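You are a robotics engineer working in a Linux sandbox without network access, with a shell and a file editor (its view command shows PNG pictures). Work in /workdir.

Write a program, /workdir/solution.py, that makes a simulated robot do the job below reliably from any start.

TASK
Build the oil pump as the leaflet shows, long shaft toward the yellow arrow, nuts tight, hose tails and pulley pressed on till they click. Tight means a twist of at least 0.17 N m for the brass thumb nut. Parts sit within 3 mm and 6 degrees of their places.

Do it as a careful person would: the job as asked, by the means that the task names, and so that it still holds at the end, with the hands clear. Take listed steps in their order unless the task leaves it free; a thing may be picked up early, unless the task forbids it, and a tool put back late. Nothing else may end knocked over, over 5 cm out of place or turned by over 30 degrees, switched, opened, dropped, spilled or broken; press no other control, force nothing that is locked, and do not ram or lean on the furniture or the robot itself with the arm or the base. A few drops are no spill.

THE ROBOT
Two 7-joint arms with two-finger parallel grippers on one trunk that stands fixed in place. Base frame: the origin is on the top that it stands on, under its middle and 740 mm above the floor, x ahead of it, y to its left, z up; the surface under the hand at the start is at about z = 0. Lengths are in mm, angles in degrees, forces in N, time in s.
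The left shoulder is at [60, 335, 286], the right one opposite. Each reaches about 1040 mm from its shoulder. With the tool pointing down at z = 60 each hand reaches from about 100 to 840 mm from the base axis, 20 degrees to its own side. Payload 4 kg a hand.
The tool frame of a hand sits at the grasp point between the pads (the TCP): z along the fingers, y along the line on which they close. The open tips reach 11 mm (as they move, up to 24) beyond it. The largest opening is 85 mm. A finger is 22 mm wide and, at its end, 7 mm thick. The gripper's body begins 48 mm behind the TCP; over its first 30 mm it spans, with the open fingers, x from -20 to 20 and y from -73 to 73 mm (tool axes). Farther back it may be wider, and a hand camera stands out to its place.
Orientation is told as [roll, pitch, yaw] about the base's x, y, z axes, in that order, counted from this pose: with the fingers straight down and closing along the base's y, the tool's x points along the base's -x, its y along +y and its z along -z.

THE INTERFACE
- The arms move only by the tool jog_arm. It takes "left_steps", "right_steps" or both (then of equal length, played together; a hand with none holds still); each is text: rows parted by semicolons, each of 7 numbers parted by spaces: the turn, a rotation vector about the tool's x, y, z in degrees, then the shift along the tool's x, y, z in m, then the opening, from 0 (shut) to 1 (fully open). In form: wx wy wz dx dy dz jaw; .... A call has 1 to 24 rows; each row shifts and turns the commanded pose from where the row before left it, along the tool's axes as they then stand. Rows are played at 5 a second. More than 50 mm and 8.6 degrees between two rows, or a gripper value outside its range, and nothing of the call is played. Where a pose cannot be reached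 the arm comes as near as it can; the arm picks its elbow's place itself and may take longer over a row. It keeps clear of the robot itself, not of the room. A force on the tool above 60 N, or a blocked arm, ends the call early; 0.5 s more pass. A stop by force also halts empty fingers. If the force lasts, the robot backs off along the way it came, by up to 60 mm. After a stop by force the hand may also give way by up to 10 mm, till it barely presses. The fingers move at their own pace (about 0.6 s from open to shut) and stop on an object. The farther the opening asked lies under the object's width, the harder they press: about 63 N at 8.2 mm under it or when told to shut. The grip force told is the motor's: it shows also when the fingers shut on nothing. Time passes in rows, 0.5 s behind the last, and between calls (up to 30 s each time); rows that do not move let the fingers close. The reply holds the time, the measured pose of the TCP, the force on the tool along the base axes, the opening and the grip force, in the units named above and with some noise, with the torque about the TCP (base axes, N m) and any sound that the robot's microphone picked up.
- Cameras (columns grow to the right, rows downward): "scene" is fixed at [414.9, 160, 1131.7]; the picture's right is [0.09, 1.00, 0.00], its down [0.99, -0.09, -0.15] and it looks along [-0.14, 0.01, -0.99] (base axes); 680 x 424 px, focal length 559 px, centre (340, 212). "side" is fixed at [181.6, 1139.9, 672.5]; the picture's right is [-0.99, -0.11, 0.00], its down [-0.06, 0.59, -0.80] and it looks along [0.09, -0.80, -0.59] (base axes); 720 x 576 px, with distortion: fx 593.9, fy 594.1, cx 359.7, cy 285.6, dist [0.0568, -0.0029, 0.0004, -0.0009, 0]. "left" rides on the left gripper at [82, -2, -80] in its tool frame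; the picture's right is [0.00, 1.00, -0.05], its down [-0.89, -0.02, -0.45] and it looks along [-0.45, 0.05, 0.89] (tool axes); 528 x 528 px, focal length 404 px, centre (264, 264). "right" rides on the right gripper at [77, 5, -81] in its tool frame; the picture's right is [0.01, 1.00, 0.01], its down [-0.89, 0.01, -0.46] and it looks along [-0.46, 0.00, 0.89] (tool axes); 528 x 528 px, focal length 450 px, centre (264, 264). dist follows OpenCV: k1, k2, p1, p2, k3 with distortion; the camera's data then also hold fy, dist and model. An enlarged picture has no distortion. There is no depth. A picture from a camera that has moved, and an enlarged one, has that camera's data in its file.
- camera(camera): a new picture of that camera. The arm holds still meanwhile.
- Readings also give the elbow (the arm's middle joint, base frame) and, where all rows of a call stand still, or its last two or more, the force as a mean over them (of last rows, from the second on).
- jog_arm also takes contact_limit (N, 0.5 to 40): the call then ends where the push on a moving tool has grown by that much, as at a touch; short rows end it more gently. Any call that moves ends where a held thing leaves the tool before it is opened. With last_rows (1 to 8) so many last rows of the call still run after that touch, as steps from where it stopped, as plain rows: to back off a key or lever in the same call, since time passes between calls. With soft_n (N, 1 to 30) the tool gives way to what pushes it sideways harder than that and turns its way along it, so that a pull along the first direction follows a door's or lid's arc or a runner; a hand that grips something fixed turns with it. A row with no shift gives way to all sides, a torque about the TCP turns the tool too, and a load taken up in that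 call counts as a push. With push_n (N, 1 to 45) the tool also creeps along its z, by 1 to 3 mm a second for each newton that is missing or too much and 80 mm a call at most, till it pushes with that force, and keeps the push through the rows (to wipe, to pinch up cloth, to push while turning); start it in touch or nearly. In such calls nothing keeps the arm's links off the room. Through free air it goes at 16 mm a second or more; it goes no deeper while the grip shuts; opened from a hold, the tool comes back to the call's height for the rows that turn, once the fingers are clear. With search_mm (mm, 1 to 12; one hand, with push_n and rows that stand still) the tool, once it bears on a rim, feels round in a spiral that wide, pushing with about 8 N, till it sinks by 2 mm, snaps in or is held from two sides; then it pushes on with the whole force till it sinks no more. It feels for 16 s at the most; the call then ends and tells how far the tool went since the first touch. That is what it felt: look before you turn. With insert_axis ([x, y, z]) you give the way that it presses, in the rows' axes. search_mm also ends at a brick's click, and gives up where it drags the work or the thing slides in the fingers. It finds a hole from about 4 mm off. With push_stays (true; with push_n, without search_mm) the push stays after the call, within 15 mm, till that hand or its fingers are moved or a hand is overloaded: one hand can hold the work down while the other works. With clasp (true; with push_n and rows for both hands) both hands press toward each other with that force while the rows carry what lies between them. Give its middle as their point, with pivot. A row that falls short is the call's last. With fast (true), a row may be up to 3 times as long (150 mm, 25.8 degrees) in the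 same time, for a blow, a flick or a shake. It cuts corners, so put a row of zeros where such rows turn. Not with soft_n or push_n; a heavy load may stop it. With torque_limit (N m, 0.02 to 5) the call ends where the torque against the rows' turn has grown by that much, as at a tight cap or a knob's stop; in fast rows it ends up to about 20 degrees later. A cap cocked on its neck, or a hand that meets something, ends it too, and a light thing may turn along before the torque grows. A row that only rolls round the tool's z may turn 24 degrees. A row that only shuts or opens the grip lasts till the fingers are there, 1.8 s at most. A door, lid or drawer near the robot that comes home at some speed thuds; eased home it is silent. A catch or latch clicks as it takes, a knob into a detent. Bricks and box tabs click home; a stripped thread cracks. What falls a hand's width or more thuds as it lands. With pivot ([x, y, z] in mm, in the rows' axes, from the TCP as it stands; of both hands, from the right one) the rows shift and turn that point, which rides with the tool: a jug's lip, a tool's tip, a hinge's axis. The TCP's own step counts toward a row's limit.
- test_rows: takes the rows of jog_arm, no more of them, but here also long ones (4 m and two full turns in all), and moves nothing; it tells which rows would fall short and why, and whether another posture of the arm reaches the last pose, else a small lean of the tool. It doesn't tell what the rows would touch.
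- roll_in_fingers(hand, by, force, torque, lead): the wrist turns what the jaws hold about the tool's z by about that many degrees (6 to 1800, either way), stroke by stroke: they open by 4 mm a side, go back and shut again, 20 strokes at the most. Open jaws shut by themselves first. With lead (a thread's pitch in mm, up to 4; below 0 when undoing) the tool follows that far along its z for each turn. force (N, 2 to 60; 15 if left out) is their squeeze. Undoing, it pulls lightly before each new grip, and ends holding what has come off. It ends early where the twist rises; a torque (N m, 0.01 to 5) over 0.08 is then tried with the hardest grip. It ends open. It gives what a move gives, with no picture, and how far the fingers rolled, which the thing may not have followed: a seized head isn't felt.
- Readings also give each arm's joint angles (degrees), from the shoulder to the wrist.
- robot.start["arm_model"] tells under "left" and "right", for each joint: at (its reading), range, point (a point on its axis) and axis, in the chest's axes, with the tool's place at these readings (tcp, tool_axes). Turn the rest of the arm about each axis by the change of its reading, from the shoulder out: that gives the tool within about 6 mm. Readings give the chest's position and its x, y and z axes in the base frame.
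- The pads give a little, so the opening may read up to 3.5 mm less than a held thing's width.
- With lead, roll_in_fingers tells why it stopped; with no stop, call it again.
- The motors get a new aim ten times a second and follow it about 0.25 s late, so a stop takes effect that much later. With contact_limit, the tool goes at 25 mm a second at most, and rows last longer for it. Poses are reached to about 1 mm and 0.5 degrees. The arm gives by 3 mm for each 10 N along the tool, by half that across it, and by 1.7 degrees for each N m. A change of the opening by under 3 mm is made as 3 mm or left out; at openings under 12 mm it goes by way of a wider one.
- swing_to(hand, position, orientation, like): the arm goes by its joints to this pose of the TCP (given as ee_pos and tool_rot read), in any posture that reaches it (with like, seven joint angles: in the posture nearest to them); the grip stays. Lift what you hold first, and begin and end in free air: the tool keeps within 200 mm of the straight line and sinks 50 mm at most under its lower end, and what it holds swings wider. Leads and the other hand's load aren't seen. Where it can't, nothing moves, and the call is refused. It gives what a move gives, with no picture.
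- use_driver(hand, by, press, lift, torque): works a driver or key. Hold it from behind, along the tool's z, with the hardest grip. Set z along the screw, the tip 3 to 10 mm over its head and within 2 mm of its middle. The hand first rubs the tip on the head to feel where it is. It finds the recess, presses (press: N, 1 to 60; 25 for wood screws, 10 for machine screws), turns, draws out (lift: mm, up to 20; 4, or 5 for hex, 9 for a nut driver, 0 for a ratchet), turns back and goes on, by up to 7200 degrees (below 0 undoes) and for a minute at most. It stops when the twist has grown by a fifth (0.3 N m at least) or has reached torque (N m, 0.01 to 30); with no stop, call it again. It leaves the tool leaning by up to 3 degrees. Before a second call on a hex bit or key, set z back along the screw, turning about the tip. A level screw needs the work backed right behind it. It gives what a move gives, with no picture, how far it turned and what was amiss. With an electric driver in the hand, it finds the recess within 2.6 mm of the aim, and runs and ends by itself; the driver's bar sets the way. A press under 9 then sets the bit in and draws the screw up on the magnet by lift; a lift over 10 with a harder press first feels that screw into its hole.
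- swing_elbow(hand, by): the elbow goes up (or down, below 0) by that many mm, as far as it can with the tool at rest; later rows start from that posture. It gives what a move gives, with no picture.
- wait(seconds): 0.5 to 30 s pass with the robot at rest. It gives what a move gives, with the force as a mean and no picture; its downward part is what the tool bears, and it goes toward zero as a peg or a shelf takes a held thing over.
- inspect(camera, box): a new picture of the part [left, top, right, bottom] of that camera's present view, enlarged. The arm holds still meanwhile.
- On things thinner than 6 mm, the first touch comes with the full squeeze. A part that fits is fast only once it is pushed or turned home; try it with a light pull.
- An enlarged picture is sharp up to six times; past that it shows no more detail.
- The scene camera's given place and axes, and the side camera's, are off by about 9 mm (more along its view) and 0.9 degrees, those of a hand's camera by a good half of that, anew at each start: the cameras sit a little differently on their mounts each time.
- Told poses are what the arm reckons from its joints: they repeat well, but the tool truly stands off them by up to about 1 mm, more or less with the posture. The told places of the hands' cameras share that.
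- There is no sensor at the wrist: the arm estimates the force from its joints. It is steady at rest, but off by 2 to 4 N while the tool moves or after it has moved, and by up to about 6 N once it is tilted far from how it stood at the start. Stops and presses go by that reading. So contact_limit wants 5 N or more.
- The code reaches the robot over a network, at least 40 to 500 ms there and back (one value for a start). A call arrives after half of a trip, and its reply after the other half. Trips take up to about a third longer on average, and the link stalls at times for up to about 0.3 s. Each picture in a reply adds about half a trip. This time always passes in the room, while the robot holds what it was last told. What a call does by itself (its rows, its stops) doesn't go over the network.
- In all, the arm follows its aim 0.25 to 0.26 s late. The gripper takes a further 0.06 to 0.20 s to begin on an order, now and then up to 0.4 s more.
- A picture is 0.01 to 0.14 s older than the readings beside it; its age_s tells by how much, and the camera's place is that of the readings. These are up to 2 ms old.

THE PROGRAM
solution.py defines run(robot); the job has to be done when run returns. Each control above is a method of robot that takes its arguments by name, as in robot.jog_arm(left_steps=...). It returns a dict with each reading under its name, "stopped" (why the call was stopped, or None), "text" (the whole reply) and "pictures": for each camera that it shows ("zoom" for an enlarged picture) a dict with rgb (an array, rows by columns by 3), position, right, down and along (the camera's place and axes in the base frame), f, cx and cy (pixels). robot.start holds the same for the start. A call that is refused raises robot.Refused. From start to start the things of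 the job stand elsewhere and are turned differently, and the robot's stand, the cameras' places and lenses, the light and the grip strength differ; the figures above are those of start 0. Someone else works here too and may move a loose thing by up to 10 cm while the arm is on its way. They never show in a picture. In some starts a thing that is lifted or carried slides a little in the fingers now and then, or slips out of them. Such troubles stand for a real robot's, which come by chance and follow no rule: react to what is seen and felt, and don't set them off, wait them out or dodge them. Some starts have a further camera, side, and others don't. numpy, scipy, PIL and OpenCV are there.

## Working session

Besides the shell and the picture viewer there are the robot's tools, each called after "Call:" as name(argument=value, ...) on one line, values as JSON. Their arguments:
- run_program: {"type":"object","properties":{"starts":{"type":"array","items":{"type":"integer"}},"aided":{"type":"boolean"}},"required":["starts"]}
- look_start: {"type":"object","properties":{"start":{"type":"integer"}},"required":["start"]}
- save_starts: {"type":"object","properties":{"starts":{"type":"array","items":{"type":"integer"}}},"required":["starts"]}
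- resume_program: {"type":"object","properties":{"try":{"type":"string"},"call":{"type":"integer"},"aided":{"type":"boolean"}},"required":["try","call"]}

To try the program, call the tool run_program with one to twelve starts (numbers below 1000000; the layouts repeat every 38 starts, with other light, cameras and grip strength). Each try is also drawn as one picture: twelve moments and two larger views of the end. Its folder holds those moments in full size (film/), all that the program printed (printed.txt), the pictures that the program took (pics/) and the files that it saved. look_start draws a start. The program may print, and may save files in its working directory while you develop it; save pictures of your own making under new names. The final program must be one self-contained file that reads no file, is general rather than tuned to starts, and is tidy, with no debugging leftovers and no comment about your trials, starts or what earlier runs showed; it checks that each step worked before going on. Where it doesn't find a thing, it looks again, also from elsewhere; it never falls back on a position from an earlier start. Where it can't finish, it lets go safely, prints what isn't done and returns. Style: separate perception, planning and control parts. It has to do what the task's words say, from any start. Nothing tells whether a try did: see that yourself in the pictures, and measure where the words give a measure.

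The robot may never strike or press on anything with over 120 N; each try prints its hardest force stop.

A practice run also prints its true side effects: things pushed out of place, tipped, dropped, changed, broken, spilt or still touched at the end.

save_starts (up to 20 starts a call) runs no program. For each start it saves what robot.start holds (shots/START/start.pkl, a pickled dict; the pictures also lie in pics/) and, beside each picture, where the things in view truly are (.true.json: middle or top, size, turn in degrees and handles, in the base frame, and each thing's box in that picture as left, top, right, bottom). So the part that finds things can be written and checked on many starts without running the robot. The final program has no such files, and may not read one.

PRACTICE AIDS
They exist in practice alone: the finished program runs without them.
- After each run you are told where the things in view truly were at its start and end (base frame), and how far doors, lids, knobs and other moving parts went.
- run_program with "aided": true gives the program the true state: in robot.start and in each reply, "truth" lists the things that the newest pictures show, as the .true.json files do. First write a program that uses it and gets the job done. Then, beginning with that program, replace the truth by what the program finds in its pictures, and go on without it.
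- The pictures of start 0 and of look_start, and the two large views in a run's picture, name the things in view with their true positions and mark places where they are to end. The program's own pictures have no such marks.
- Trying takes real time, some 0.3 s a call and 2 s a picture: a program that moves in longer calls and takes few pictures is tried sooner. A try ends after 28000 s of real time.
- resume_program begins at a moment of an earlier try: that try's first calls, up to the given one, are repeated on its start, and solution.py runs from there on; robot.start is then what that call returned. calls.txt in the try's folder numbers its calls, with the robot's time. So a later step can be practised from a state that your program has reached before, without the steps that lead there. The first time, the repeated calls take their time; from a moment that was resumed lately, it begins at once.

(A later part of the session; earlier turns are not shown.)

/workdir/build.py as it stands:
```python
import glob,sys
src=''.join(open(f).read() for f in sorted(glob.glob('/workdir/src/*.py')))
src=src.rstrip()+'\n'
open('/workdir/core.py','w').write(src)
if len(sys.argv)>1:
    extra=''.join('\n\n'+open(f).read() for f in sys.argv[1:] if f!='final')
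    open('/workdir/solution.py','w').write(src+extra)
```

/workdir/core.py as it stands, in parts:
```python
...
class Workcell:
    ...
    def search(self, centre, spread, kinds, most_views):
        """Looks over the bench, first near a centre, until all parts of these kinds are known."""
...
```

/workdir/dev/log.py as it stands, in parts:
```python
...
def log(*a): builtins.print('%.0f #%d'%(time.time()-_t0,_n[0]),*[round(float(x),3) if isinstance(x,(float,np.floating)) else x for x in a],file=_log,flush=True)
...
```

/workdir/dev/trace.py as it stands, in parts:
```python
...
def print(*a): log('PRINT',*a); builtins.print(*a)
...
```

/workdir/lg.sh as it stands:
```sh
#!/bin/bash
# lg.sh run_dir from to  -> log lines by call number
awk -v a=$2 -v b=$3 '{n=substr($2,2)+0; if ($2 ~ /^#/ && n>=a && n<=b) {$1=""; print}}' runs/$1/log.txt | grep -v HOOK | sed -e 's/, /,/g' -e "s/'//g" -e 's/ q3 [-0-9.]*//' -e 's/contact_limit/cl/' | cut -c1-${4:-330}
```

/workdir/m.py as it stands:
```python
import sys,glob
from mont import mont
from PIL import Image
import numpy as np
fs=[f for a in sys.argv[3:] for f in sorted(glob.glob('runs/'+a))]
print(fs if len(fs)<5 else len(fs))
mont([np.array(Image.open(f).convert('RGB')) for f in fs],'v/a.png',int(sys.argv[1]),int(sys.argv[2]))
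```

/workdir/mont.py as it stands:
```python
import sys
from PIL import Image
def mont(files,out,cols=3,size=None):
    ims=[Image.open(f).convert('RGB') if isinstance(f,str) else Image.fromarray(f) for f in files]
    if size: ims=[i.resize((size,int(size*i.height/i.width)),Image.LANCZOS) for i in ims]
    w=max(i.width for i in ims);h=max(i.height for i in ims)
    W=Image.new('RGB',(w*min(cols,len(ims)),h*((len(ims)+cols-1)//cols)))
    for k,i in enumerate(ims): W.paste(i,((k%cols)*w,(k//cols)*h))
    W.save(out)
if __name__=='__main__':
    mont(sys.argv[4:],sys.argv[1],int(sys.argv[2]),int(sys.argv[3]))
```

```bash
cd /workdir; ./lg.sh 028_start1141 9 59 175 | grep -v "jog_ r 1 "; python3 m.py 6 300 '028_start1141/d0*pulley*.jpg'
```

```text
 #9 found [(bl,363,-127),(pu,226,44)]
 #9 chosen right cost 15.83 direct True open 59.145 width 45.145 tilt 0.0 [225.91 43.76 4.14]
 #10 jog_ r 10 t 1658.7 [226.0,43.9,110.2] [0.1,0.0,-179.8] F [-0.5,-1.3,0.3] M [0.26,-0.08,-0.04] o 59.1 0.0
 #11 recognise pulley -> pulley [-0.5 0.09 -0.04] ang 180.0 tilt 179.999 score 0.859
 #11 PRINT Trying again: the belt pulley had been mistaken.
 #11 chosen right cost 179.585 direct False open 59.145 width 45.145 tilt 30.001 [225.41 43.85 4.1 ]
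 #12 jog_ r 24 t 1694.2 [178.8,56.8,99.0] [0.2,-30.1,-15.1] F [-1.0,-0.6,-1.3] M [0.0,-0.28,0.1] o 59.1 0.0
 #13 recognise pulley -> pulley [ 0.24 -0.17 -0.03] ang 0.042 tilt 179.999 score 0.728
 #14 jog_ r 2 {cl: 12} t 1696.3 [195.6,51.5,68.6] [0.2,-30.0,-15.2] F [1.3,-1.2,-0.4] M [0.05,0.04,-0.08] o 59.1 0.0
 #15 jog_ r 11 {cl: 9} t 1699.1 [221.9,44.7,20.8] [0.2,-30.0,-15.2] F [-0.4,-0.1,-0.4] M [-0.14,-0.21,-0.09] o 59.1 0.3
 #17 held False [-0.32 -0.07 0.34] [-0. 0.24 0.04] score 0.571
 #17 held False [-0.04 -0.01 0.18] [-0. 0.24 0.04] score 0.571
 #18 jog_ r 6 t 1702.7 [221.3,44.4,46.2] [0.2,-30.0,-15.2] F [0.6,-1.7,-2.1] M [0.2,-0.02,-0.02] o 43.9 86.8
 #18 put down
 #19 jog_ r 22 t 1719.9 [521.2,345.4,47.9] [-0.2,59.8,-120.4] F [-0.9,-2.6,0.7] M [0.06,-0.21,0.13] o 43.7 83.7
 #20 held True [ 0.48 -0.18 0.38] [-0.06 -0.03 0.06] score 0.74
 #21 jog_ r 3 {cl: 9} t 1722.6 [521.3,344.6,36.1] [-0.2,59.8,-120.4] F [-0.3,-2.3,0.2] M [0.12,-0.2,0.15] o 43.7 83.0
 #22 jog_ r 8 {cl: 6} t 1724.9 [522.0,345.2,22.3] [-0.2,60.0,-120.4] F [0.0,-2.4,2.4] M [0.03,-0.25,0.34] o 43.7 84.0
 #25 jog_ r 4 t 1729.0 [523.4,344.5,76.0] [-0.5,60.1,-120.6] F [-2.1,-3.4,-0.1] M [0.14,-0.46,0.06] o 52.4 0.1
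 #25 chosen left cost 94.841 direct True open 59.145 width 45.145 tilt 30.0 [530. 360. 19.01]
 #26 jog_ r 8 t 1732.2 [522.6,344.4,411.5] [-0.4,59.9,-120.5] F [-1.3,-3.7,-1.3] M [0.45,-0.31,0.24] o 52.4 0.0
 #27 swin r 1 {position: [522.92,344.8,411.62],orientation: [-0.5,60.1,-120.6],like: [53.3,35.3,0.0,66.3,-17.8,19.3,19.9]} t 1734.9 [522.9,344.7,412.0] [-0.6,60.2,-120.6] F [-
 #28 swin r 1 {position: [556.13,136.34,491.3],orientation: [-37.79,72.65,-177.78],like: [44.6,13.0,0.0,101.7,-16.1,-11.5,4.1]} t 1737.2 [555.6,135.9,491.8] [-37.1,72.9,-177.0
 #29 swin r 1 {position: [549.1,-167.84,551.0],orientation: [-65.03,60.98,112.43],like: [40.5,-7.6,0.0,114.0,91.3,39.2,-128.2]} t 1744.6 [549.1,-168.1,550.6] [-64.7,61.0,112.9
 #30 swin r 1 {position: [507.94,-357.89,449.91],orientation: [-30.67,39.9,100.86],like: [22.7,-3.7,0.0,103.2,47.6,60.7,-107.4]} t 1747.6 [507.6,-358.0,449.7] [-30.7,39.8,100.
 #31 swin r 1 {position: [360.1,-330.0,411.62],orientation: [0.0,0.0,100.0],like: [-0.2,-1.9,0.0,89.2,-0.0,92.7,-79.8]} t 1750.7 [360.3,-330.1,412.1] [-0.2,0.0,99.8] F [0.3,-1
 #32 jog_ r 3 t 1751.9 [360.1,-329.7,370.1] [0.0,0.0,99.8] F [-1.0,-0.8,-0.8] M [0.13,-0.22,0.01] o 52.4 0.0
 #33 swin l 1 {position: [558.84,409.96,186.62],orientation: [0.0,30.0,60.0],like: [-20.5,49.2,0.0,60.5,-18.6,94.1,143.1]} t 1759.8 [558.2,409.2,187.1] [-0.1,29.9,59.9] F [0.0
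 #34 jog_ l 4 t 1761.2 [558.2,409.3,107.7] [0.0,29.9,60.0] F [0.0,-0.6,-0.5] M [-0.05,0.29,0.04] o 59.1 0.1
 #35 recognise pulley -> pulley [-6.09 2.11 -0. ] ang 0.159 tilt 89.906 score 0.86
 #36 jog_ l 2 {cl: 12} t 1763.4 [544.0,396.8,77.2] [0.0,29.9,60.0] F [1.5,-2.1,-2.2] M [-0.12,0.34,-0.06] o 59.1 0.0
 #37 jog_ l 12 {cl: 9} t 1766.3 [530.4,372.6,29.2] [0.0,29.9,59.9] F [0.6,-1.3,-0.8] M [-0.05,0.21,0.18] o 59.1 0.1
 #38 jog_ l 1 t 1768.0 [530.5,373.0,29.5] [0.0,29.9,59.9] F [0.5,-1.3,-0.6] M [-0.04,0.21,0.18] o 44.4 86.5
 #39 held False [ 0.53 -0.17 -0.48] [-0. 0.28 0.03] score 0.829
 #40 jog_ l 6 t 1770.0 [530.8,373.1,54.7] [-0.1,29.9,59.9] F [2.5,-3.3,-2.0] M [0.1,0.7,-0.18] o 44.4 86.4
 #41 jog_ l 4 t 1772.2 [531.6,372.8,203.5] [0.0,29.9,60.0] F [-0.9,-1.2,0.5] M [0.12,0.15,0.06] o 44.4 86.3
 #42 swin l 1 {position: [394.09,245.3,204.33],orientation: [44.99,2.14,136.26],like: [-9.5,35.8,0.0,94.6,-26.4,87.8,64.4]} t 1776.8 [393.9,245.3,203.5] [44.9,2.1,136.2] F [-1
 #43 swin l 1 {position: [329.93,122.8,204.33],orientation: [0.4,-60.28,-141.28],like: [4.3,41.6,0.0,98.8,-36.7,91.1,-25.8]} t 1782.1 [330.3,122.8,203.6] [0.2,-60.1,-140.9] F 
 #44 jog_ l 4 t 1784.3 [330.9,122.6,137.0] [0.3,-60.1,-141.0] F [0.2,-1.8,0.2] M [-0.09,0.06,-0.25] o 44.4 86.3
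 #45 held True [-0.48 0.14 -0.39] [-0.05 -0.05 0.05] score 0.751
 #46 jog_ l 3 t 1785.6 [329.2,122.4,123.1] [0.2,-60.1,-141.0] F [-0.1,-3.6,1.1] M [0.03,0.02,-0.15] o 44.4 86.2
 #47 pump [0.27 0.38 1.94] score 0.64
 #48 jog_ l 1 {cl: 10} t 1787.3 [329.6,123.6,120.3] [0.2,-60.2,-141.0] F [-0.4,-3.2,2.2] M [0.26,-0.22,-0.36] o 44.4 86.4
 #49 jog_ l 6 {cl: 8} t 1789.0 [329.6,123.3,107.0] [0.3,-60.2,-141.1] F [0.3,-0.8,6.6] M [-0.17,0.2,-0.14] o 44.4 86.2
 #50 jog_ l 1 t 1789.8 [329.6,123.2,107.1] [0.3,-60.1,-141.0] F [0.6,-1.4,1.8] M [-0.19,0.19,-0.15] o 44.4 86.6
 #51 jog_ l 2 t 1790.8 [329.2,123.5,107.0] [0.6,-60.3,-141.3] F [1.2,-2.2,8.7] M [-0.22,0.26,-0.06] o 44.4 87.0
 #52 jog_ l 2 t 1791.7 [329.3,123.5,106.8] [0.8,-60.4,-141.5] F [1.8,-1.8,18.0] M [-0.22,0.31,-0.05] o 44.4 86.7
 #53 jog_ l 2 t 1792.7 [329.2,123.6,106.6] [1.4,-60.7,-142.0] F [3.3,-3.1,27.4] M [-0.3,0.33,-0.03] o 44.4 86.8
 #54 jog_ l 2 t 1793.7 [329.7,123.4,105.6] [1.3,-61.1,-141.9] F [4.3,-2.5,34.9] M [-0.14,0.31,0.0] o 44.4 86.6 heard: snap
 #55 jog_ l 2 t 1794.7 [329.7,123.5,105.7] [0.9,-61.0,-141.5] F [0.5,-1.2,1.3] M [0.02,0.25,-0.05] o 44.4 86.3
 #55 lowered True [18.11 -0.18 60.86]
 #56 jog_ l 1 t 1795.6 [329.8,123.6,105.5] [1.7,-61.3,-142.2] F [0.9,-1.6,0.2] M [-0.05,0.27,-0.06] o 52.9 0.0
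 #57 jog_ l 4 t 1797.0 [329.3,123.7,151.0] [1.7,-61.3,-142.1] F [1.0,-0.7,-0.8] M [-0.22,0.35,-0.42] o 52.9 0.0
 #58 pump [-0.09 -0.02 -0.16] score 0.602
 #58 seated pulley [ 0.05 -0.02 -0.1 ] [0.02 0.04 0.02] score 0.747
 #58 PRINT The oil pump is built.
 #59 jog_ l 13 t 1801.1 [390.2,521.0,369.7] [0.2,-0.1,-150.2] F [1.5,-0.1,-1.1] M [0.15,0.26,-0.05] o 52.9 0.1
8
```

View /workdir/v/a.png

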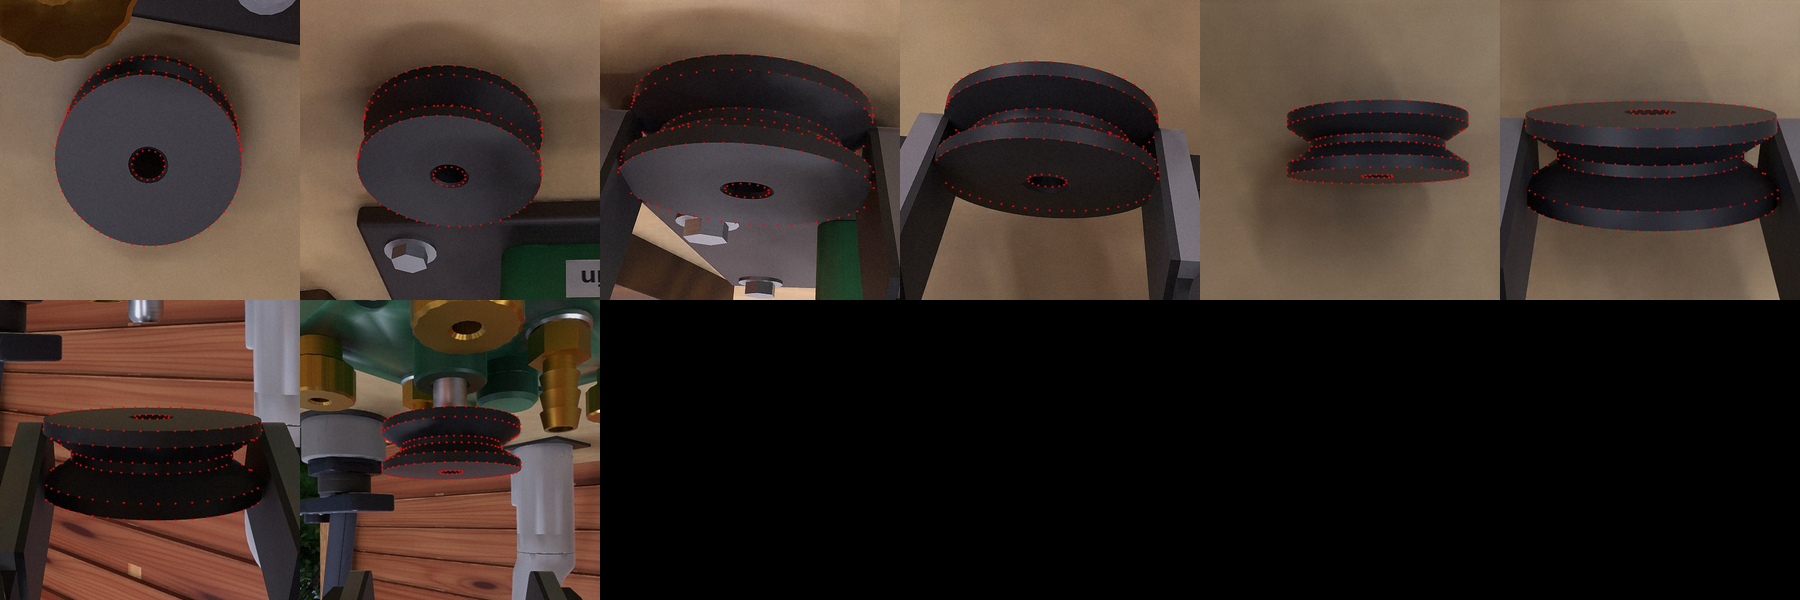

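```bash
cd /workdir; cat > dev/q22.py <<'EOF'
import sys,glob,re
for run in sorted(sum([glob.glob('/workdir/runs/'+a) for a in sys.argv[1:]],[])):
    out=[];cur=None;hist=[];drop=False
    for l in open(run+'/log.txt'):
        if '=====' in l: cur=l.split('===== ')[1].split(' (')[0]; drop=False
        if 'slipped' in l: drop=True
        m=re.search(r'jog_ . \d+ (.*?)t [\d.]+ \[(.*?)\] \[.*?\] F \[(.*?)\]',l)
        if m:
            if 'contact' in m.group(1): hist=[]
            hist.append((float(m.group(2).split(',')[2]),float(m.group(3).split(',')[2])))
        if ' lowered ' in l and cur in('bush','dowel'):
            out.append('%s%s %.0fN/%.1fmm'%(cur[0],'*' if drop else '',max(h[1] for h in hist),hist[0][0]-hist[-1][0]))
        if ' seated ' in l and cur in('bush','dowel') and out: out[-1]+=' r'+l.split('[')[1].split(']')[0].split()[2]
    if out: print(run.split('/')[-1],' | '.join(out))
EOF
python3 dev/q22.py '020*' '026*' '025*' '027*'
```

```text
020_start44 b* 0N/0.0mm r0.37 | b* 2N/-0.1mm r0.95 | d* 8N/9.8mm r1.94 | d* 28N/3.5mm r1.39
020_start46 b* 0N/0.0mm r0.6 | b* 2N/0.0mm r0.76 | d* 46N/0.1mm r11.65 | d* 44N/8.8mm r0.35 | d* 45N/10.8mm r0.31
020_start47 b* 3N/0.0mm r0.72 | b* 0N/0.0mm r0.92 | d* 42N/7.8mm r0.36 | d* 44N/5.1mm r0.47
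020_start50 b* 47N/0.0mm r0.48 | b* 1N/0.0mm r0.6 | d* 46N/0.1mm r-0.68 r0.79 | d* 31N/11.0mm r0.66
025_start1028 b 5N/-0.1mm r0.55 | b 43N/0.1mm r0.31 | d 17N/7.9mm r0.51 | d 24N/8.3mm r0.17
025_start1031 b 2N/0.0mm r0.58 | b 1N/0.0mm r0.85 | d 17N/8.3mm r0.41 | d 23N/9.1mm r-0.53
025_start1037 b 2N/0.0mm r0.8 | b 4N/0.0mm r0.32 | d 47N/11.4mm r0.13 | d 46N/-0.1mm | d 32N/10.2mm r0.26
025_start1050 b 1N/0.0mm r0.77 | b 4N/0.0mm r0.31 | d 7N/0.0mm r0.32 | d 48N/0.0mm r1.22
025_start1055 b 4N/0.0mm r1.02 | b 6N/0.1mm r0.54 | d 37N/11.3mm r0.89 | d 29N/10.4mm r1.56
025_start1056 b 1N/0.0mm r0.94 | b 2N/0.0mm r0.81 | d* 22N/9.1mm r0.41 | d 41N/8.2mm r0.36
025_start1057 b 4N/0.0mm r0.59 | b 47N/0.0mm r0.2 | d 35N/11.1mm r0.62 | d 29N/9.5mm r0.46
025_start1058 b -1N/0.0mm r0.6 | b 4N/0.0mm r0.72 | d 26N/11.7mm r0.24 | d 28N/11.6mm r1.06
025_start1059 b 1N/0.0mm r0.41 | b 43N/-0.1mm r0.13 | d 28N/9.0mm r0.89 | d 41N/8.7mm r1.16
025_start1060 b 2N/0.0mm r1.03 | b 43N/0.2mm r1.48 | d 20N/8.8mm r3.32 r1.17 | d 25N/9.7mm r1.68 r0.64
025_start1061 b 2N/0.0mm r1.03 | b 3N/0.0mm r0.72 | d 19N/10.5mm r1.06 | d 15N/6.7mm r1.12
025_start1062 b 1N/0.0mm r0.41 | b 1N/0.0mm r0.66 | d 24N/13.2mm r5.95 | d 24N/12.7mm r5.71
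026_start82 b* 2N/0.0mm r0.38 | b* 1N/0.0mm r0.86 | d* 24N/11.2mm r2.64 | d* 24N/10.7mm r8.08 r10. r8.77
026_start85 b* 5N/0.0mm r0.61 | d* 12N/4.0mm r0.57 | d* 39N/6.1mm r0.18
026_start88 b* 3N/0.0mm r0.63 | b* 8N/0.0mm r-0.09 | d* 38N/0.6mm r1.22 | d* 44N/7.9mm r1.13
026_start91 b* 1N/0.0mm r0.56 | b* -1N/0.0mm r0.43 | d* 16N/8.8mm r0.5 | d* 14N/6.8mm r0.66
026_start96 b* 4N/0.0mm r0.61 r1.1 | b* 1N/0.0mm r0.75 | d* 19N/10.9mm r1.35 | d* 18N/10.6mm r1.34
026_start99 b* 2N/0.0mm r0.58 | b* 3N/0.0mm r0.72 | d* 36N/10.8mm r0.56
027_start1141 b -2N/0.0mm r0.79 | b 3N/0.0mm r0.36 | d 40N/10.9mm r1.04 | d 42N/9.3mm r0.47
027_start1144 b 1N/0.0mm r0.94 | b 5N/-0.1mm r0.41 | d 41N/10.0mm r1.12 | d 16N/7.9mm r1.82
027_start1150 b 1N/0.0mm r0.95 | b 2N/0.0mm r0.77 | d 25N/10.3mm r0.73 | d 49N/11.7mm r1.74
027_start1158 b 2N/0.0mm r0.46 | b 4N/0.0mm r0.53 | d 40N/11.3mm r9.94 r3.54 | d 46N/11.1mm r1.82
027_start1159 b 2N/0.0mm r0.53 | b 1N/0.0mm r0.39 | d 8N/2.1mm r1.16 | d 21N/5.9mm r0.66
```

```bash
cd /workdir; python3 build.py dev/log.py dev/trace.py; ls -la solution.py; ps aux | grep -c "t5.py"; df -h /workdir | tail -1
```

```text
-rw-r--r-- 1 agent agent 147495 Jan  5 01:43 solution.py
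1
/dev/vda        252G   13G   70G  15% /
```

Call:
run_program(starts=[1178,1181,1184,1185,1186,1187,1190,1191,1194,1203])

```text
start 1178: the program ran to its end; ended at 1326 s after 615 calls; force stops 0; side effects: none; picture: runs/029_start1178/film.png
truly, at the start (base frame, mm): gear case middle [236.0, 511.0, 9.0], turned 77.0 degrees; pump cover middle [427.0, 705.0, 12.0], turned 178.0 degrees; long shaft gear middle [203.0, 253.0, 41.0], turned -104.0 degrees; short shaft gear middle [460.0, 197.0, 22.0], turned 170.0 degrees; bronze bush middle [463.0, 261.0, 6.0], turned 67.0 degrees; dowel pin middle [183.0, -30.0, 25.0], turned -155.0 degrees; bronze bush middle [241.0, -139.0, 6.0], turned 43.0 degrees; dowel pin middle [209.0, -64.0, 25.0], turned 145.0 degrees; hose tail middle [361.0, -103.0, 8.0], turned 176.0 degrees; hose tail middle [418.0, 295.0, 8.0], turned 66.0 degrees; brass thumb nut middle [393.0, 534.0, 10.0], turned 127.0 degrees; brass thumb nut middle [275.0, 712.0, 10.0], turned -44.0 degrees; brass thumb nut middle [345.0, 394.0, 10.0], turned -16.0 degrees; brass thumb nut middle [357.0, 457.0, 10.0], turned -18.0 degrees; belt pulley middle [392.0, 90.0, 7.0], turned -16.0 degrees; oil pump leaflet middle [621.0, 132.0, 129.0], turned -102.0 degrees
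truly, at the end (base frame, mm): gear case middle [329.0, 269.0, 42.0], turned 83.0 degrees; pump cover middle [329.0, 268.0, 64.0], turned -97.0 degrees; long shaft gear middle [331.0, 285.0, 61.0], turned -66.0 degrees; short shaft gear middle [327.0, 251.0, 42.0], turned 178.0 degrees; bronze bush middle [331.0, 286.0, 25.0], turned -19.0 degrees; dowel pin middle [323.0, 220.0, 39.0], turned 124.0 degrees; bronze bush middle [327.0, 252.0, 25.0], turned 66.0 degrees; dowel pin middle [335.0, 318.0, 39.0], turned 167.0 degrees; hose tail middle [299.0, 272.0, 74.0], turned -82.0 degrees; hose tail middle [359.0, 265.0, 74.0], turned 50.0 degrees; brass thumb nut middle [302.0, 320.0, 71.0], turned -71.0 degrees; brass thumb nut middle [355.0, 218.0, 71.0], turned 50.0 degrees; brass thumb nut middle [291.0, 226.0, 71.0], turned 60.0 degrees; brass thumb nut middle [366.0, 312.0, 71.0], turned 90.0 degrees; belt pulley middle [331.0, 285.0, 98.0], turned 22.0 degrees; jerrycan cap middle [527.0, -323.0, 190.0], turned -59.0 degrees
Trying again: the bronze bush was not gripped.
The oil pump is built.

start 1181: the program ran to its end; ended at 2460 s after 909 calls; force stops 0; side effects: none; picture: runs/029_start1181/film.png
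truly, at the start (base frame, mm): gear case middle [364.0, 624.0, 2.0], turned -133.0 degrees; pump cover middle [419.0, 250.0, 5.0], turned -127.0 degrees; long shaft gear middle [174.0, 158.0, 34.0], turned -123.0 degrees; short shaft gear middle [231.0, -4.0, 17.0], turned 165.0 degrees; bronze bush middle [446.0, -161.0, -1.0], turned 131.0 degrees; dowel pin middle [218.0, -181.0, 19.0], turned -97.0 degrees; bronze bush middle [393.0, 70.0, -1.0], turned 80.0 degrees; dowel pin middle [213.0, -225.0, 19.0], turned -97.0 degrees; hose tail middle [371.0, -17.0, 0.0], turned -163.0 degrees; hose tail middle [156.0, -50.0, 0.0], turned 94.0 degrees; brass thumb nut middle [97.0, 434.0, 2.0], turned -35.0 degrees; brass thumb nut middle [76.0, 169.0, 2.0], turned 13.0 degrees; brass thumb nut middle [268.0, 412.0, 2.0], turned 61.0 degrees; brass thumb nut middle [467.0, 398.0, 2.0], turned 124.0 degrees; belt pulley middle [354.0, -205.0, 0.0], turned -3.0 degrees; oil pump leaflet middle [630.0, 109.0, 133.0], turned -88.0 degrees
truly, at the end (base frame, mm): gear case middle [301.0, 107.0, 35.0], turned 83.0 degrees; pump cover middle [301.0, 108.0, 58.0], turned -97.0 degrees; long shaft gear middle [303.0, 125.0, 55.0], turned -68.0 degrees; short shaft gear middle [299.0, 90.0, 35.0], turned 38.0 degrees; dowel pin middle [295.0, 57.0, 32.0], turned 162.0 degrees; bronze bush middle [303.0, 125.0, 18.0], turned 172.0 degrees; dowel pin middle [307.0, 158.0, 32.0], turned -74.0 degrees; hose tail middle [269.0, 112.0, 68.0], turned -154.0 degrees; hose tail middle [332.0, 104.0, 68.0], turned 52.0 degrees; brass thumb nut middle [339.0, 152.0, 66.0], turned 98.0 degrees; brass thumb nut middle [262.0, 63.0, 66.0], turned -158.0 degrees; brass thumb nut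 middle [328.0, 55.0, 66.0], turned 139.0 degrees; brass thumb nut middle [273.0, 160.0, 66.0], turned -75.0 degrees; belt pulley middle [303.0, 125.0, 94.0], turned 36.0 degrees; jerrycan cap middle [544.0, -518.0, 182.0], turned -77.0 degrees
Trying again: the gear case slipped out of the fingers.
Trying again: the gear case slipped out of the fingers.
Trying again: the brass thumb nut slipped out of the fingers.
Trying again: the brass thumb nut had been mistaken.
Trying again: the brass thumb nut slipped out of the fingers.
Trying again: the brass thumb nut slipped out of the fingers.
Trying again: the hose tail was not gripped.
The oil pump is built.

start 1184: the program ran to its end; ended at 1330 s after 619 calls; force stops 0; side effects: none; picture: runs/029_start1184/film.png
truly, at the start (base frame, mm): gear case middle [334.0, 312.0, 0.0], turned -140.0 degrees; pump cover middle [426.0, 493.0, 2.0], turned 89.0 degrees; long shaft gear middle [411.0, -193.0, 30.0], turned -57.0 degrees; short shaft gear middle [180.0, -55.0, 12.0], turned 12.0 degrees; bronze bush middle [181.0, 139.0, -3.0], turned -46.0 degrees; dowel pin middle [258.0, -157.0, 15.0], turned 39.0 degrees; bronze bush middle [432.0, 106.0, -3.0], turned 153.0 degrees; dowel pin middle [257.0, -199.0, 15.0], turned 173.0 degrees; hose tail middle [450.0, -12.0, -2.0], turned -127.0 degrees; hose tail middle [48.0, -175.0, -2.0], turned 115.0 degrees; brass thumb nut middle [167.0, 399.0, 0.0], turned -48.0 degrees; brass thumb nut middle [301.0, 559.0, 0.0], turned 95.0 degrees; brass thumb nut middle [150.0, 187.0, 0.0], turned -43.0 degrees; brass thumb nut middle [412.0, -9.0, 0.0], turned 176.0 degrees; belt pulley middle [461.0, -88.0, -2.0], turned -11.0 degrees;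 parts block middle [281.0, -115.0, -1.0], turned -91.0 degrees
truly, at the end (base frame, mm): gear case middle [310.0, 111.0, 31.0], turned -92.0 degrees; pump cover middle [310.0, 110.0, 53.0], turned -92.0 degrees; long shaft gear middle [311.0, 127.0, 50.0], turned -44.0 degrees; short shaft gear middle [310.0, 94.0, 31.0], turned -50.0 degrees; bronze bush middle [309.0, 94.0, 15.0], turned 28.0 degrees; dowel pin middle [311.0, 159.0, 28.0], turned 22.0 degrees; bronze bush middle [311.0, 127.0, 15.0], turned -90.0 degrees; dowel pin middle [308.0, 62.0, 28.0], turned -174.0 degrees; hose tail middle [280.0, 111.0, 63.0], turned -137.0 degrees; hose tail middle [340.0, 109.0, 63.0], turned -63.0 degrees; brass thumb nut middle [277.0, 65.0, 60.0], turned -12.0 degrees; brass thumb nut middle [343.0, 156.0, 60.0], turned 37.0 degrees; brass thumb nut middle [340.0, 63.0, 60.0], turned -163.0 degrees; brass thumb nut middle [280.0, 158.0, 60.0], turned -88.0 degrees; belt pulley middle [311.0, 127.0, 86.0], turned 108.0 degrees; jerrycan cap middle [604.0, -422.0, 180.0], turned -101.0 degrees
The oil pump is built.

start 1185: the program ran to its end; ended at 1893 s after 855 calls; force stops 0; side effects: none; picture: runs/029_start1185/film.png
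truly, at the start (base frame, mm): gear case middle [382.0, 167.0, 3.0], turned -107.0 degrees; pump cover middle [158.0, 155.0, 5.0], turned 73.0 degrees; long shaft gear middle [176.0, -117.0, 34.0], turned 64.0 degrees; short shaft gear middle [218.0, -207.0, 15.0], turned -15.0 degrees; bronze bush middle [149.0, -47.0, 0.0], turned -37.0 degrees; dowel pin middle [271.0, -362.0, 18.0], turned -81.0 degrees; bronze bush middle [433.0, -86.0, 0.0], turned -105.0 degrees; dowel pin middle [275.0, -403.0, 18.0], turned -135.0 degrees; hose tail middle [262.0, -141.0, 1.0], turned -31.0 degrees; hose tail middle [446.0, -13.0, 1.0], turned -152.0 degrees; brass thumb nut middle [18.0, -257.0, 3.0], turned -128.0 degrees; brass thumb nut middle [295.0, 301.0, 3.0], turned 66.0 degrees; brass thumb nut middle [283.0, 212.0, 3.0], turned -53.0 degrees; brass thumb nut middle [428.0, 312.0, 3.0], turned 152.0 degrees; belt pulley middle [309.0, 408.0, 1.0], turned -97.0 degrees; oil pump leaflet middle [590.0, -85.0, 136.0], turned -92.0 degrees
truly, at the end (base frame, mm): gear case middle [293.0, -7.0, 35.0], turned -93.0 degrees; pump cover middle [293.0, -7.0, 56.0], turned -93.0 degrees; long shaft gear middle [294.0, 9.0, 53.0], turned -149.0 degrees; short shaft gear middle [292.0, -24.0, 34.0], turned -19.0 degrees; bronze bush middle [294.0, 9.0, 18.0], turned -66.0 degrees; dowel pin middle [290.0, -56.0, 32.0], turned -38.0 degrees; bronze bush middle [292.0, -24.0, 18.0], turned -17.0 degrees; dowel pin middle [295.0, 41.0, 32.0], turned -63.0 degrees; hose tail middle [263.0, -6.0, 66.0], turned -65.0 degrees; hose tail middle [323.0, -9.0, 66.0], turned -66.0 degrees; brass thumb nut middle [259.0, -52.0, 63.0], turned -72.0 degrees; brass thumb nut middle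 [327.0, 38.0, 63.0], turned 64.0 degrees; brass thumb nut middle [322.0, -56.0, 63.0], turned -141.0 degrees; brass thumb nut middle [263.0, 41.0, 63.0], turned 75.0 degrees; belt pulley middle [294.0, 9.0, 90.0], turned -154.0 degrees; jerrycan cap middle [556.0, -618.0, 183.0], turned -27.0 degrees
The oil pump is built.

start 1186: the program ran to its end; ended at 1538 s after 693 calls; force stops 0; side effects: none; picture: runs/029_start1186/film.png
truly, at the start (base frame, mm): gear case middle [274.0, 155.0, 1.0], turned -121.0 degrees; pump cover middle [489.0, 250.0, 3.0], turned -143.0 degrees; long shaft gear middle [195.0, -3.0, 31.0], turned 16.0 degrees; short shaft gear middle [396.0, -421.0, 12.0], turned -5.0 degrees; bronze bush middle [459.0, 2.0, -2.0], turned 157.0 degrees; dowel pin middle [285.0, -284.0, 16.0], turned 24.0 degrees; bronze bush middle [282.0, 325.0, -2.0], turned 0.0 degrees; dowel pin middle [318.0, -309.0, 16.0], turned -46.0 degrees; hose tail middle [421.0, -283.0, -1.0], turned 80.0 degrees; hose tail middle [404.0, -50.0, -1.0], turned 147.0 degrees; brass thumb nut middle [88.0, 171.0, 1.0], turned -180.0 degrees; brass thumb nut middle [341.0, 300.0, 1.0], turned -175.0 degrees; brass thumb nut middle [470.0, -221.0, 1.0], turned 166.0 degrees; brass thumb nut middle [392.0, 45.0, 1.0], turned -39.0 degrees; belt pulley middle [402.0, -158.0, -1.0], turned -75.0 degrees; oil pump leaflet middle [630.0, -29.0, 133.0], turned -95.0 degrees
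truly, at the end (base frame, mm): gear case middle [302.0, -37.0, 32.0], turned -86.0 degrees; pump cover middle [303.0, -37.0, 54.0], turned -86.0 degrees; long shaft gear middle [302.0, -20.0, 51.0], turned -56.0 degrees; short shaft gear middle [304.0, -54.0, 32.0], turned -98.0 degrees; bronze bush middle [304.0, -54.0, 16.0], turned -137.0 degrees; dowel pin middle [299.0, 11.0, 29.0], turned 43.0 degrees; bronze bush middle [302.0, -20.0, 16.0], turned 37.0 degrees; dowel pin middle [306.0, -85.0, 29.0], turned -87.0 degrees; hose tail middle [333.0, -35.0, 63.0], turned 34.0 degrees; hose tail middle [273.0, -39.0, 63.0], turned -56.0 degrees; brass thumb nut middle [337.0, -81.0, 61.0], turned 115.0 degrees; brass thumb nut middle [268.0, 7.0, 61.0], turned -159.0 degrees; brass thumb nut middle [274.0, -85.0, 61.0], turned 149.0 degrees; brass thumb nut middle [331.0, 11.0, 61.0], turned -114.0 degrees; belt pulley middle [302.0, -20.0, 87.0], turned -140.0 degrees; jerrycan cap middle [645.0, -537.0, 181.0], turned -80.0 degrees
Trying again: the short shaft gear slipped out of the fingers.
Trying again: the pump cover had been mistaken.
Trying again: the brass thumb nut slipped out of the fingers.
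Trying again: the hose tail was not where it had been.
The oil pump is built.

start 1187: the program ran to its end; ended at 1588 s after 752 calls; force stops 0; side effects: none; picture: runs/029_start1187/film.png
truly, at the start (base frame, mm): gear case middle [228.0, 253.0, 3.0], turned -66.0 degrees; pump cover middle [286.0, 106.0, 5.0], turned 29.0 degrees; long shaft gear middle [235.0, -132.0, 33.0], turned -157.0 degrees; short shaft gear middle [473.0, -162.0, 15.0], turned 3.0 degrees; bronze bush middle [461.0, -290.0, 0.0], turned -147.0 degrees; dowel pin middle [272.0, -365.0, 18.0], turned -95.0 degrees; bronze bush middle [403.0, -246.0, 0.0], turned 109.0 degrees; dowel pin middle [268.0, -406.0, 18.0], turned -95.0 degrees; hose tail middle [448.0, -512.0, 1.0], turned 138.0 degrees; hose tail middle [114.0, -207.0, 1.0], turned -123.0 degrees; brass thumb nut middle [498.0, 267.0, 3.0], turned 134.0 degrees; brass thumb nut middle [394.0, -18.0, 3.0], turned 104.0 degrees; brass thumb nut middle [353.0, 315.0, 3.0], turned -178.0 degrees; brass thumb nut middle [171.0, -125.0, 3.0], turned 83.0 degrees; belt pulley middle [480.0, -412.0, 1.0], turned 34.0 degrees; oil pump leaflet middle [628.0, -61.0, 134.0], turned -81.0 degrees
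truly, at the end (base frame, mm): gear case middle [293.0, -93.0, 34.0], turned 95.0 degrees; pump cover middle [293.0, -93.0, 56.0], turned -84.0 degrees; long shaft gear middle [291.0, -76.0, 53.0], turned 148.0 degrees; short shaft gear middle [295.0, -109.0, 34.0], turned 25.0 degrees; bronze bush middle [295.0, -110.0, 18.0], turned -94.0 degrees; dowel pin middle [298.0, -141.0, 31.0], turned -60.0 degrees; bronze bush middle [292.0, -76.0, 18.0], turned -10.0 degrees; dowel pin middle [289.0, -45.0, 31.0], turned -60.0 degrees; hose tail middle [264.0, -96.0, 65.0], turned 36.0 degrees; hose tail middle [323.0, -90.0, 65.0], turned -54.0 degrees; brass thumb nut middle [329.0, -136.0, 63.0], turned 78.0 degrees; brass thumb nut middle [257.0, -50.0, 63.0], turned -154.0 degrees; brass thumb nut middle [266.0, -142.0, 63.0], turned 147.0 degrees; brass thumb nut middle [320.0, -44.0, 63.0], turned 20.0 degrees; belt pulley middle [291.0, -76.0, 89.0], turned 130.0 degrees; jerrycan cap middle [663.0, -654.0, 183.0], turned -65.0 degrees
Trying again: the brass thumb nut was not gripped.
The oil pump is built.

start 1190: the program ran to its end; ended at 1540 s after 675 calls; force stops 0; side effects: none; picture: runs/029_start1190/film.png
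truly, at the start (base frame, mm): gear case middle [426.0, 96.0, 1.0], turned 82.0 degrees; pump cover middle [476.0, 411.0, 4.0], turned 71.0 degrees; long shaft gear middle [91.0, 157.0, 32.0], turned 130.0 degrees; short shaft gear middle [101.0, -160.0, 13.0], turned 118.0 degrees; bronze bush middle [286.0, 265.0, -2.0], turned 124.0 degrees; dowel pin middle [222.0, -202.0, 17.0], turned 57.0 degrees; bronze bush middle [484.0, -109.0, -2.0], turned 85.0 degrees; dowel pin middle [217.0, -244.0, 17.0], turned 0.0 degrees; hose tail middle [238.0, 126.0, -1.0], turned -56.0 degrees; hose tail middle [421.0, -127.0, -1.0], turned -102.0 degrees; brass thumb nut middle [395.0, -24.0, 1.0], turned 159.0 degrees; brass thumb nut middle [378.0, 256.0, 1.0], turned 139.0 degrees; brass thumb nut middle [525.0, 206.0, 1.0], turned -160.0 degrees; brass thumb nut middle [552.0, 281.0, 1.0], turned -47.0 degrees; belt pulley middle [129.0, 33.0, -1.0], turned 37.0 degrees; oil pump leaflet middle [629.0, -3.0, 129.0], turned -97.0 degrees
truly, at the end (base frame, mm): gear case middle [320.0, 84.0, 33.0], turned -97.0 degrees; pump cover middle [320.0, 84.0, 55.0], turned -97.0 degrees; long shaft gear middle [322.0, 100.0, 52.0], turned -161.0 degrees; short shaft gear middle [318.0, 67.0, 33.0], turned -87.0 degrees; bronze bush middle [322.0, 101.0, 17.0], turned 160.0 degrees; dowel pin middle [326.0, 132.0, 30.0], turned 66.0 degrees; bronze bush middle [319.0, 67.0, 17.0], turned 164.0 degrees; dowel pin middle [314.0, 36.0, 30.0], turned 7.0 degrees; hose tail middle [350.0, 81.0, 64.0], turned 38.0 degrees; hose tail middle [290.0, 88.0, 64.0], turned -67.0 degrees; brass thumb nut middle [294.0, 134.0, 62.0], turned -143.0 degrees; brass thumb nut middle [346.0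, 34.0, 62.0], turned 117.0 degrees; brass thumb nut middle [283.0, 41.0, 62.0], turned 143.0 degrees; brass thumb nut middle [357.0, 127.0, 62.0], turned 26.0 degrees; belt pulley middle [322.0, 100.0, 88.0], turned 45.0 degrees; jerrycan cap middle [524.0, -514.0, 182.0], turned -92.0 degrees
The oil pump is built.

start 1191: the program ran to its end; ended at 1350 s after 650 calls; force stops 0; side effects: none; picture: runs/029_start1191/film.png
truly, at the start (base frame, mm): gear case middle [150.0, -78.0, 9.0], turned -101.0 degrees; pump cover middle [444.0, 14.0, 12.0], turned -95.0 degrees; long shaft gear middle [530.0, -479.0, 42.0], turned 12.0 degrees; short shaft gear middle [165.0, -708.0, 22.0], turned -90.0 degrees; bronze bush middle [491.0, -384.0, 6.0], turned 59.0 degrees; dowel pin middle [371.0, -598.0, 26.0], turned -136.0 degrees; bronze bush middle [89.0, 48.0, 6.0], turned -9.0 degrees; dowel pin middle [384.0, -641.0, 26.0], turned -132.0 degrees; hose tail middle [253.0, -638.0, 7.0], turned 19.0 degrees; hose tail middle [131.0, -578.0, 7.0], turned -133.0 degrees; brass thumb nut middle [422.0, -160.0, 10.0], turned -82.0 degrees; brass thumb nut middle [354.0, -23.0, 10.0], turned 176.0 degrees; brass thumb nut middle [323.0, -76.0, 10.0], turned -16.0 degrees; brass thumb nut middle [303.0, 239.0, 10.0], turned 74.0 degrees; belt pulley middle [154.0, -265.0, 7.0], turned 39.0 degrees; oil pump leaflet middle [612.0, -174.0, 123.0], turned -88.0 degrees
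truly, at the end (base frame, mm): gear case middle [303.0, -268.0, 43.0], turned -88.0 degrees; pump cover middle [303.0, -269.0, 66.0], turned -89.0 degrees; long shaft gear middle [302.0, -251.0, 62.0], turned 9.0 degrees; short shaft gear middle [304.0, -286.0, 43.0], turned 12.0 degrees; bronze bush middle [304.0, -286.0, 26.0], turned 149.0 degrees; dowel pin middle [305.0, -320.0, 40.0], turned -165.0 degrees; bronze bush middle [303.0, -251.0, 26.0], turned -61.0 degrees; dowel pin middle [302.0, -217.0, 40.0], turned -26.0 degrees; hose tail middle [272.0, -270.0, 76.0], turned -44.0 degrees; hose tail middle [335.0, -268.0, 76.0], turned -74.0 degrees; brass thumb nut middle [269.0, -220.0, 73.0], turned 143.0 degrees; brass thumb nut middle [338.0, -317.0, 73.0], turned 113.0 degrees; brass thumb nut middle [336.0, -219.0, 73.0], turned -53.0 degrees; brass thumb nut middle [271.0, -319.0, 73.0], turned 49.0 degrees; belt pulley middle [302.0, -251.0, 101.0], turned 10.0 degrees; parts block middle [380.0, -549.0, 8.0], turned -73.0 degrees
Trying again: the short shaft gear was not gripped.
The oil pump is built.

start 1194: the program ran to its end; ended at 1724 s after 723 calls; force stops 5, the hardest at 96 N; side effects: leanto small can was pushed out of place; picture: runs/029_start1194/film.png
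truly, at the start (base frame, mm): gear case middle [63.0, 145.0, 2.0], turned 22.0 degrees; pump cover middle [334.0, 194.0, 5.0], turned 175.0 degrees; long shaft gear middle [104.0, 31.0, 33.0], turned -104.0 degrees; short shaft gear middle [378.0, -106.0, 14.0], turned 85.0 degrees; bronze bush middle [90.0, -127.0, -1.0], turned 159.0 degrees; dowel pin middle [194.0, -283.0, 18.0], turned -100.0 degrees; bronze bush middle [373.0, 61.0, -1.0], turned -172.0 degrees; dowel pin middle [189.0, -325.0, 18.0], turned -163.0 degrees; hose tail middle [93.0, -208.0, 0.0], turned -80.0 degrees; hose tail middle [364.0, -294.0, 0.0], turned -88.0 degrees; brass thumb nut middle [201.0, 178.0, 2.0], turned 42.0 degrees; brass thumb nut middle [175.0, 19.0, 2.0], turned -54.0 degrees; brass thumb nut middle [160.0, 375.0, 2.0], turned 80.0 degrees; brass thumb nut middle [409.0, 295.0, 2.0], turned -162.0 degrees; belt pulley middle [338.0, -363.0, 0.0], turned -12.0 degrees; oil pump leaflet middle [546.0, -63.0, 122.0], turned -86.0 degrees
truly, at the end (base frame, mm): gear case middle [257.0, -12.0, 34.0], turned 84.0 degrees; pump cover middle [257.0, -12.0, 56.0], turned -96.0 degrees; long shaft gear middle [259.0, 5.0, 53.0], turned -65.0 degrees; short shaft gear middle [255.0, -29.0, 34.0], turned 179.0 degrees; bronze bush middle [258.0, 5.0, 18.0], turned 68.0 degrees; dowel pin middle [262.0, 37.0, 31.0], turned 180.0 degrees; bronze bush middle [255.0, -29.0, 18.0], turned -16.0 degrees; dowel pin middle [252.0, -60.0, 31.0], turned -95.0 degrees; hose tail middle [287.0, -15.0, 66.0], turned -66.0 degrees; hose tail middle [227.0, -9.0, 66.0], turned -52.0 degrees; brass thumb nut middle [293.0, 32.0, 63.0], turned 26.0 degrees; brass thumb nut middle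 [284.0, -62.0, 63.0], turned -125.0 degrees; brass thumb nut middle [220.0, -55.0, 63.0], turned 60.0 degrees; brass thumb nut middle [230.0, 38.0, 63.0], turned -107.0 degrees; belt pulley middle [259.0, 5.0, 90.0], turned -3.0 degrees; jerrycan cap middle [573.0, -711.0, 183.0], turned -85.0 degrees
Trying again: the bronze bush was not gripped.
Trying again: the right hand did not get where it was sent.
Trying again: the right hand did not get where it was sent.
Trying again: the right hand did not get where it was sent.
Trying again: the right hand did not get where it was sent.
Trying again: the right hand did not get where it was sent.
Trying again: the bronze bush was not where it had been.
The oil pump is built.

start 1203: the program ran to its end; ended at 1473 s after 657 calls; force stops 0; side effects: none; picture: runs/029_start1203/film.png
truly, at the start (base frame, mm): gear case middle [66.0, 149.0, 7.0], turned -20.0 degrees; pump cover middle [347.0, 273.0, 10.0], turned -100.0 degrees; long shaft gear middle [406.0, -59.0, 39.0], turned -157.0 degrees; short shaft gear middle [347.0, 68.0, 19.0], turned 156.0 degrees; bronze bush middle [158.0, 134.0, 4.0], turned 124.0 degrees; dowel pin middle [238.0, -253.0, 23.0], turned -46.0 degrees; bronze bush middle [262.0, 510.0, 4.0], turned -113.0 degrees; dowel pin middle [236.0, -297.0, 23.0], turned -114.0 degrees; hose tail middle [79.0, -50.0, 5.0], turned -86.0 degrees; hose tail middle [331.0, -10.0, 13.0], turned 159.0 degrees; brass thumb nut middle [244.0, 338.0, 7.0], turned 31.0 degrees; brass thumb nut middle [382.0, 177.0, 7.0], turned 23.0 degrees; brass thumb nut middle [235.0, 405.0, 7.0], turned -122.0 degrees; brass thumb nut middle [407.0, -265.0, 7.0], turned -125.0 degrees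; belt pulley middle [187.0, -397.0, 5.0], turned -108.0 degrees; oil pump leaflet middle [602.0, -22.0, 126.0], turned -69.0 degrees
truly, at the end (base frame, mm): gear case middle [279.0, 60.0, 40.0], turned 93.0 degrees; pump cover middle [279.0, 60.0, 62.0], turned -87.0 degrees; long shaft gear middle [278.0, 77.0, 59.0], turned -147.0 degrees; short shaft gear middle [280.0, 43.0, 40.0], turned -150.0 degrees; bronze bush middle [278.0, 77.0, 23.0], turned -148.0 degrees; dowel pin middle [276.0, 110.0, 37.0], turned -43.0 degrees; bronze bush middle [280.0, 43.0, 23.0], turned -87.0 degrees; dowel pin middle [282.0, 10.0, 37.0], turned -110.0 degrees; hose tail middle [310.0, 62.0, 72.0], turned -57.0 degrees; hose tail middle [248.0, 58.0, 72.0], turned 33.0 degrees; brass thumb nut middle [309.0, 110.0, 69.0], turned -164.0 degrees; brass thumb nut middle [314.0, 14.0, 69.0], turned 170.0 degrees; brass thumb nut middle [249.0, 10.0, 69.0], turned 2.0 degrees; brass thumb nut middle [244.0, 106.0, 69.0], turned -170.0 degrees; belt pulley middle [278.0, 77.0, 97.0], turned 121.0 degrees; small jerrycan middle [708.0, -461.0, 107.0], turned -117.0 degrees
The oil pump is built.
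```

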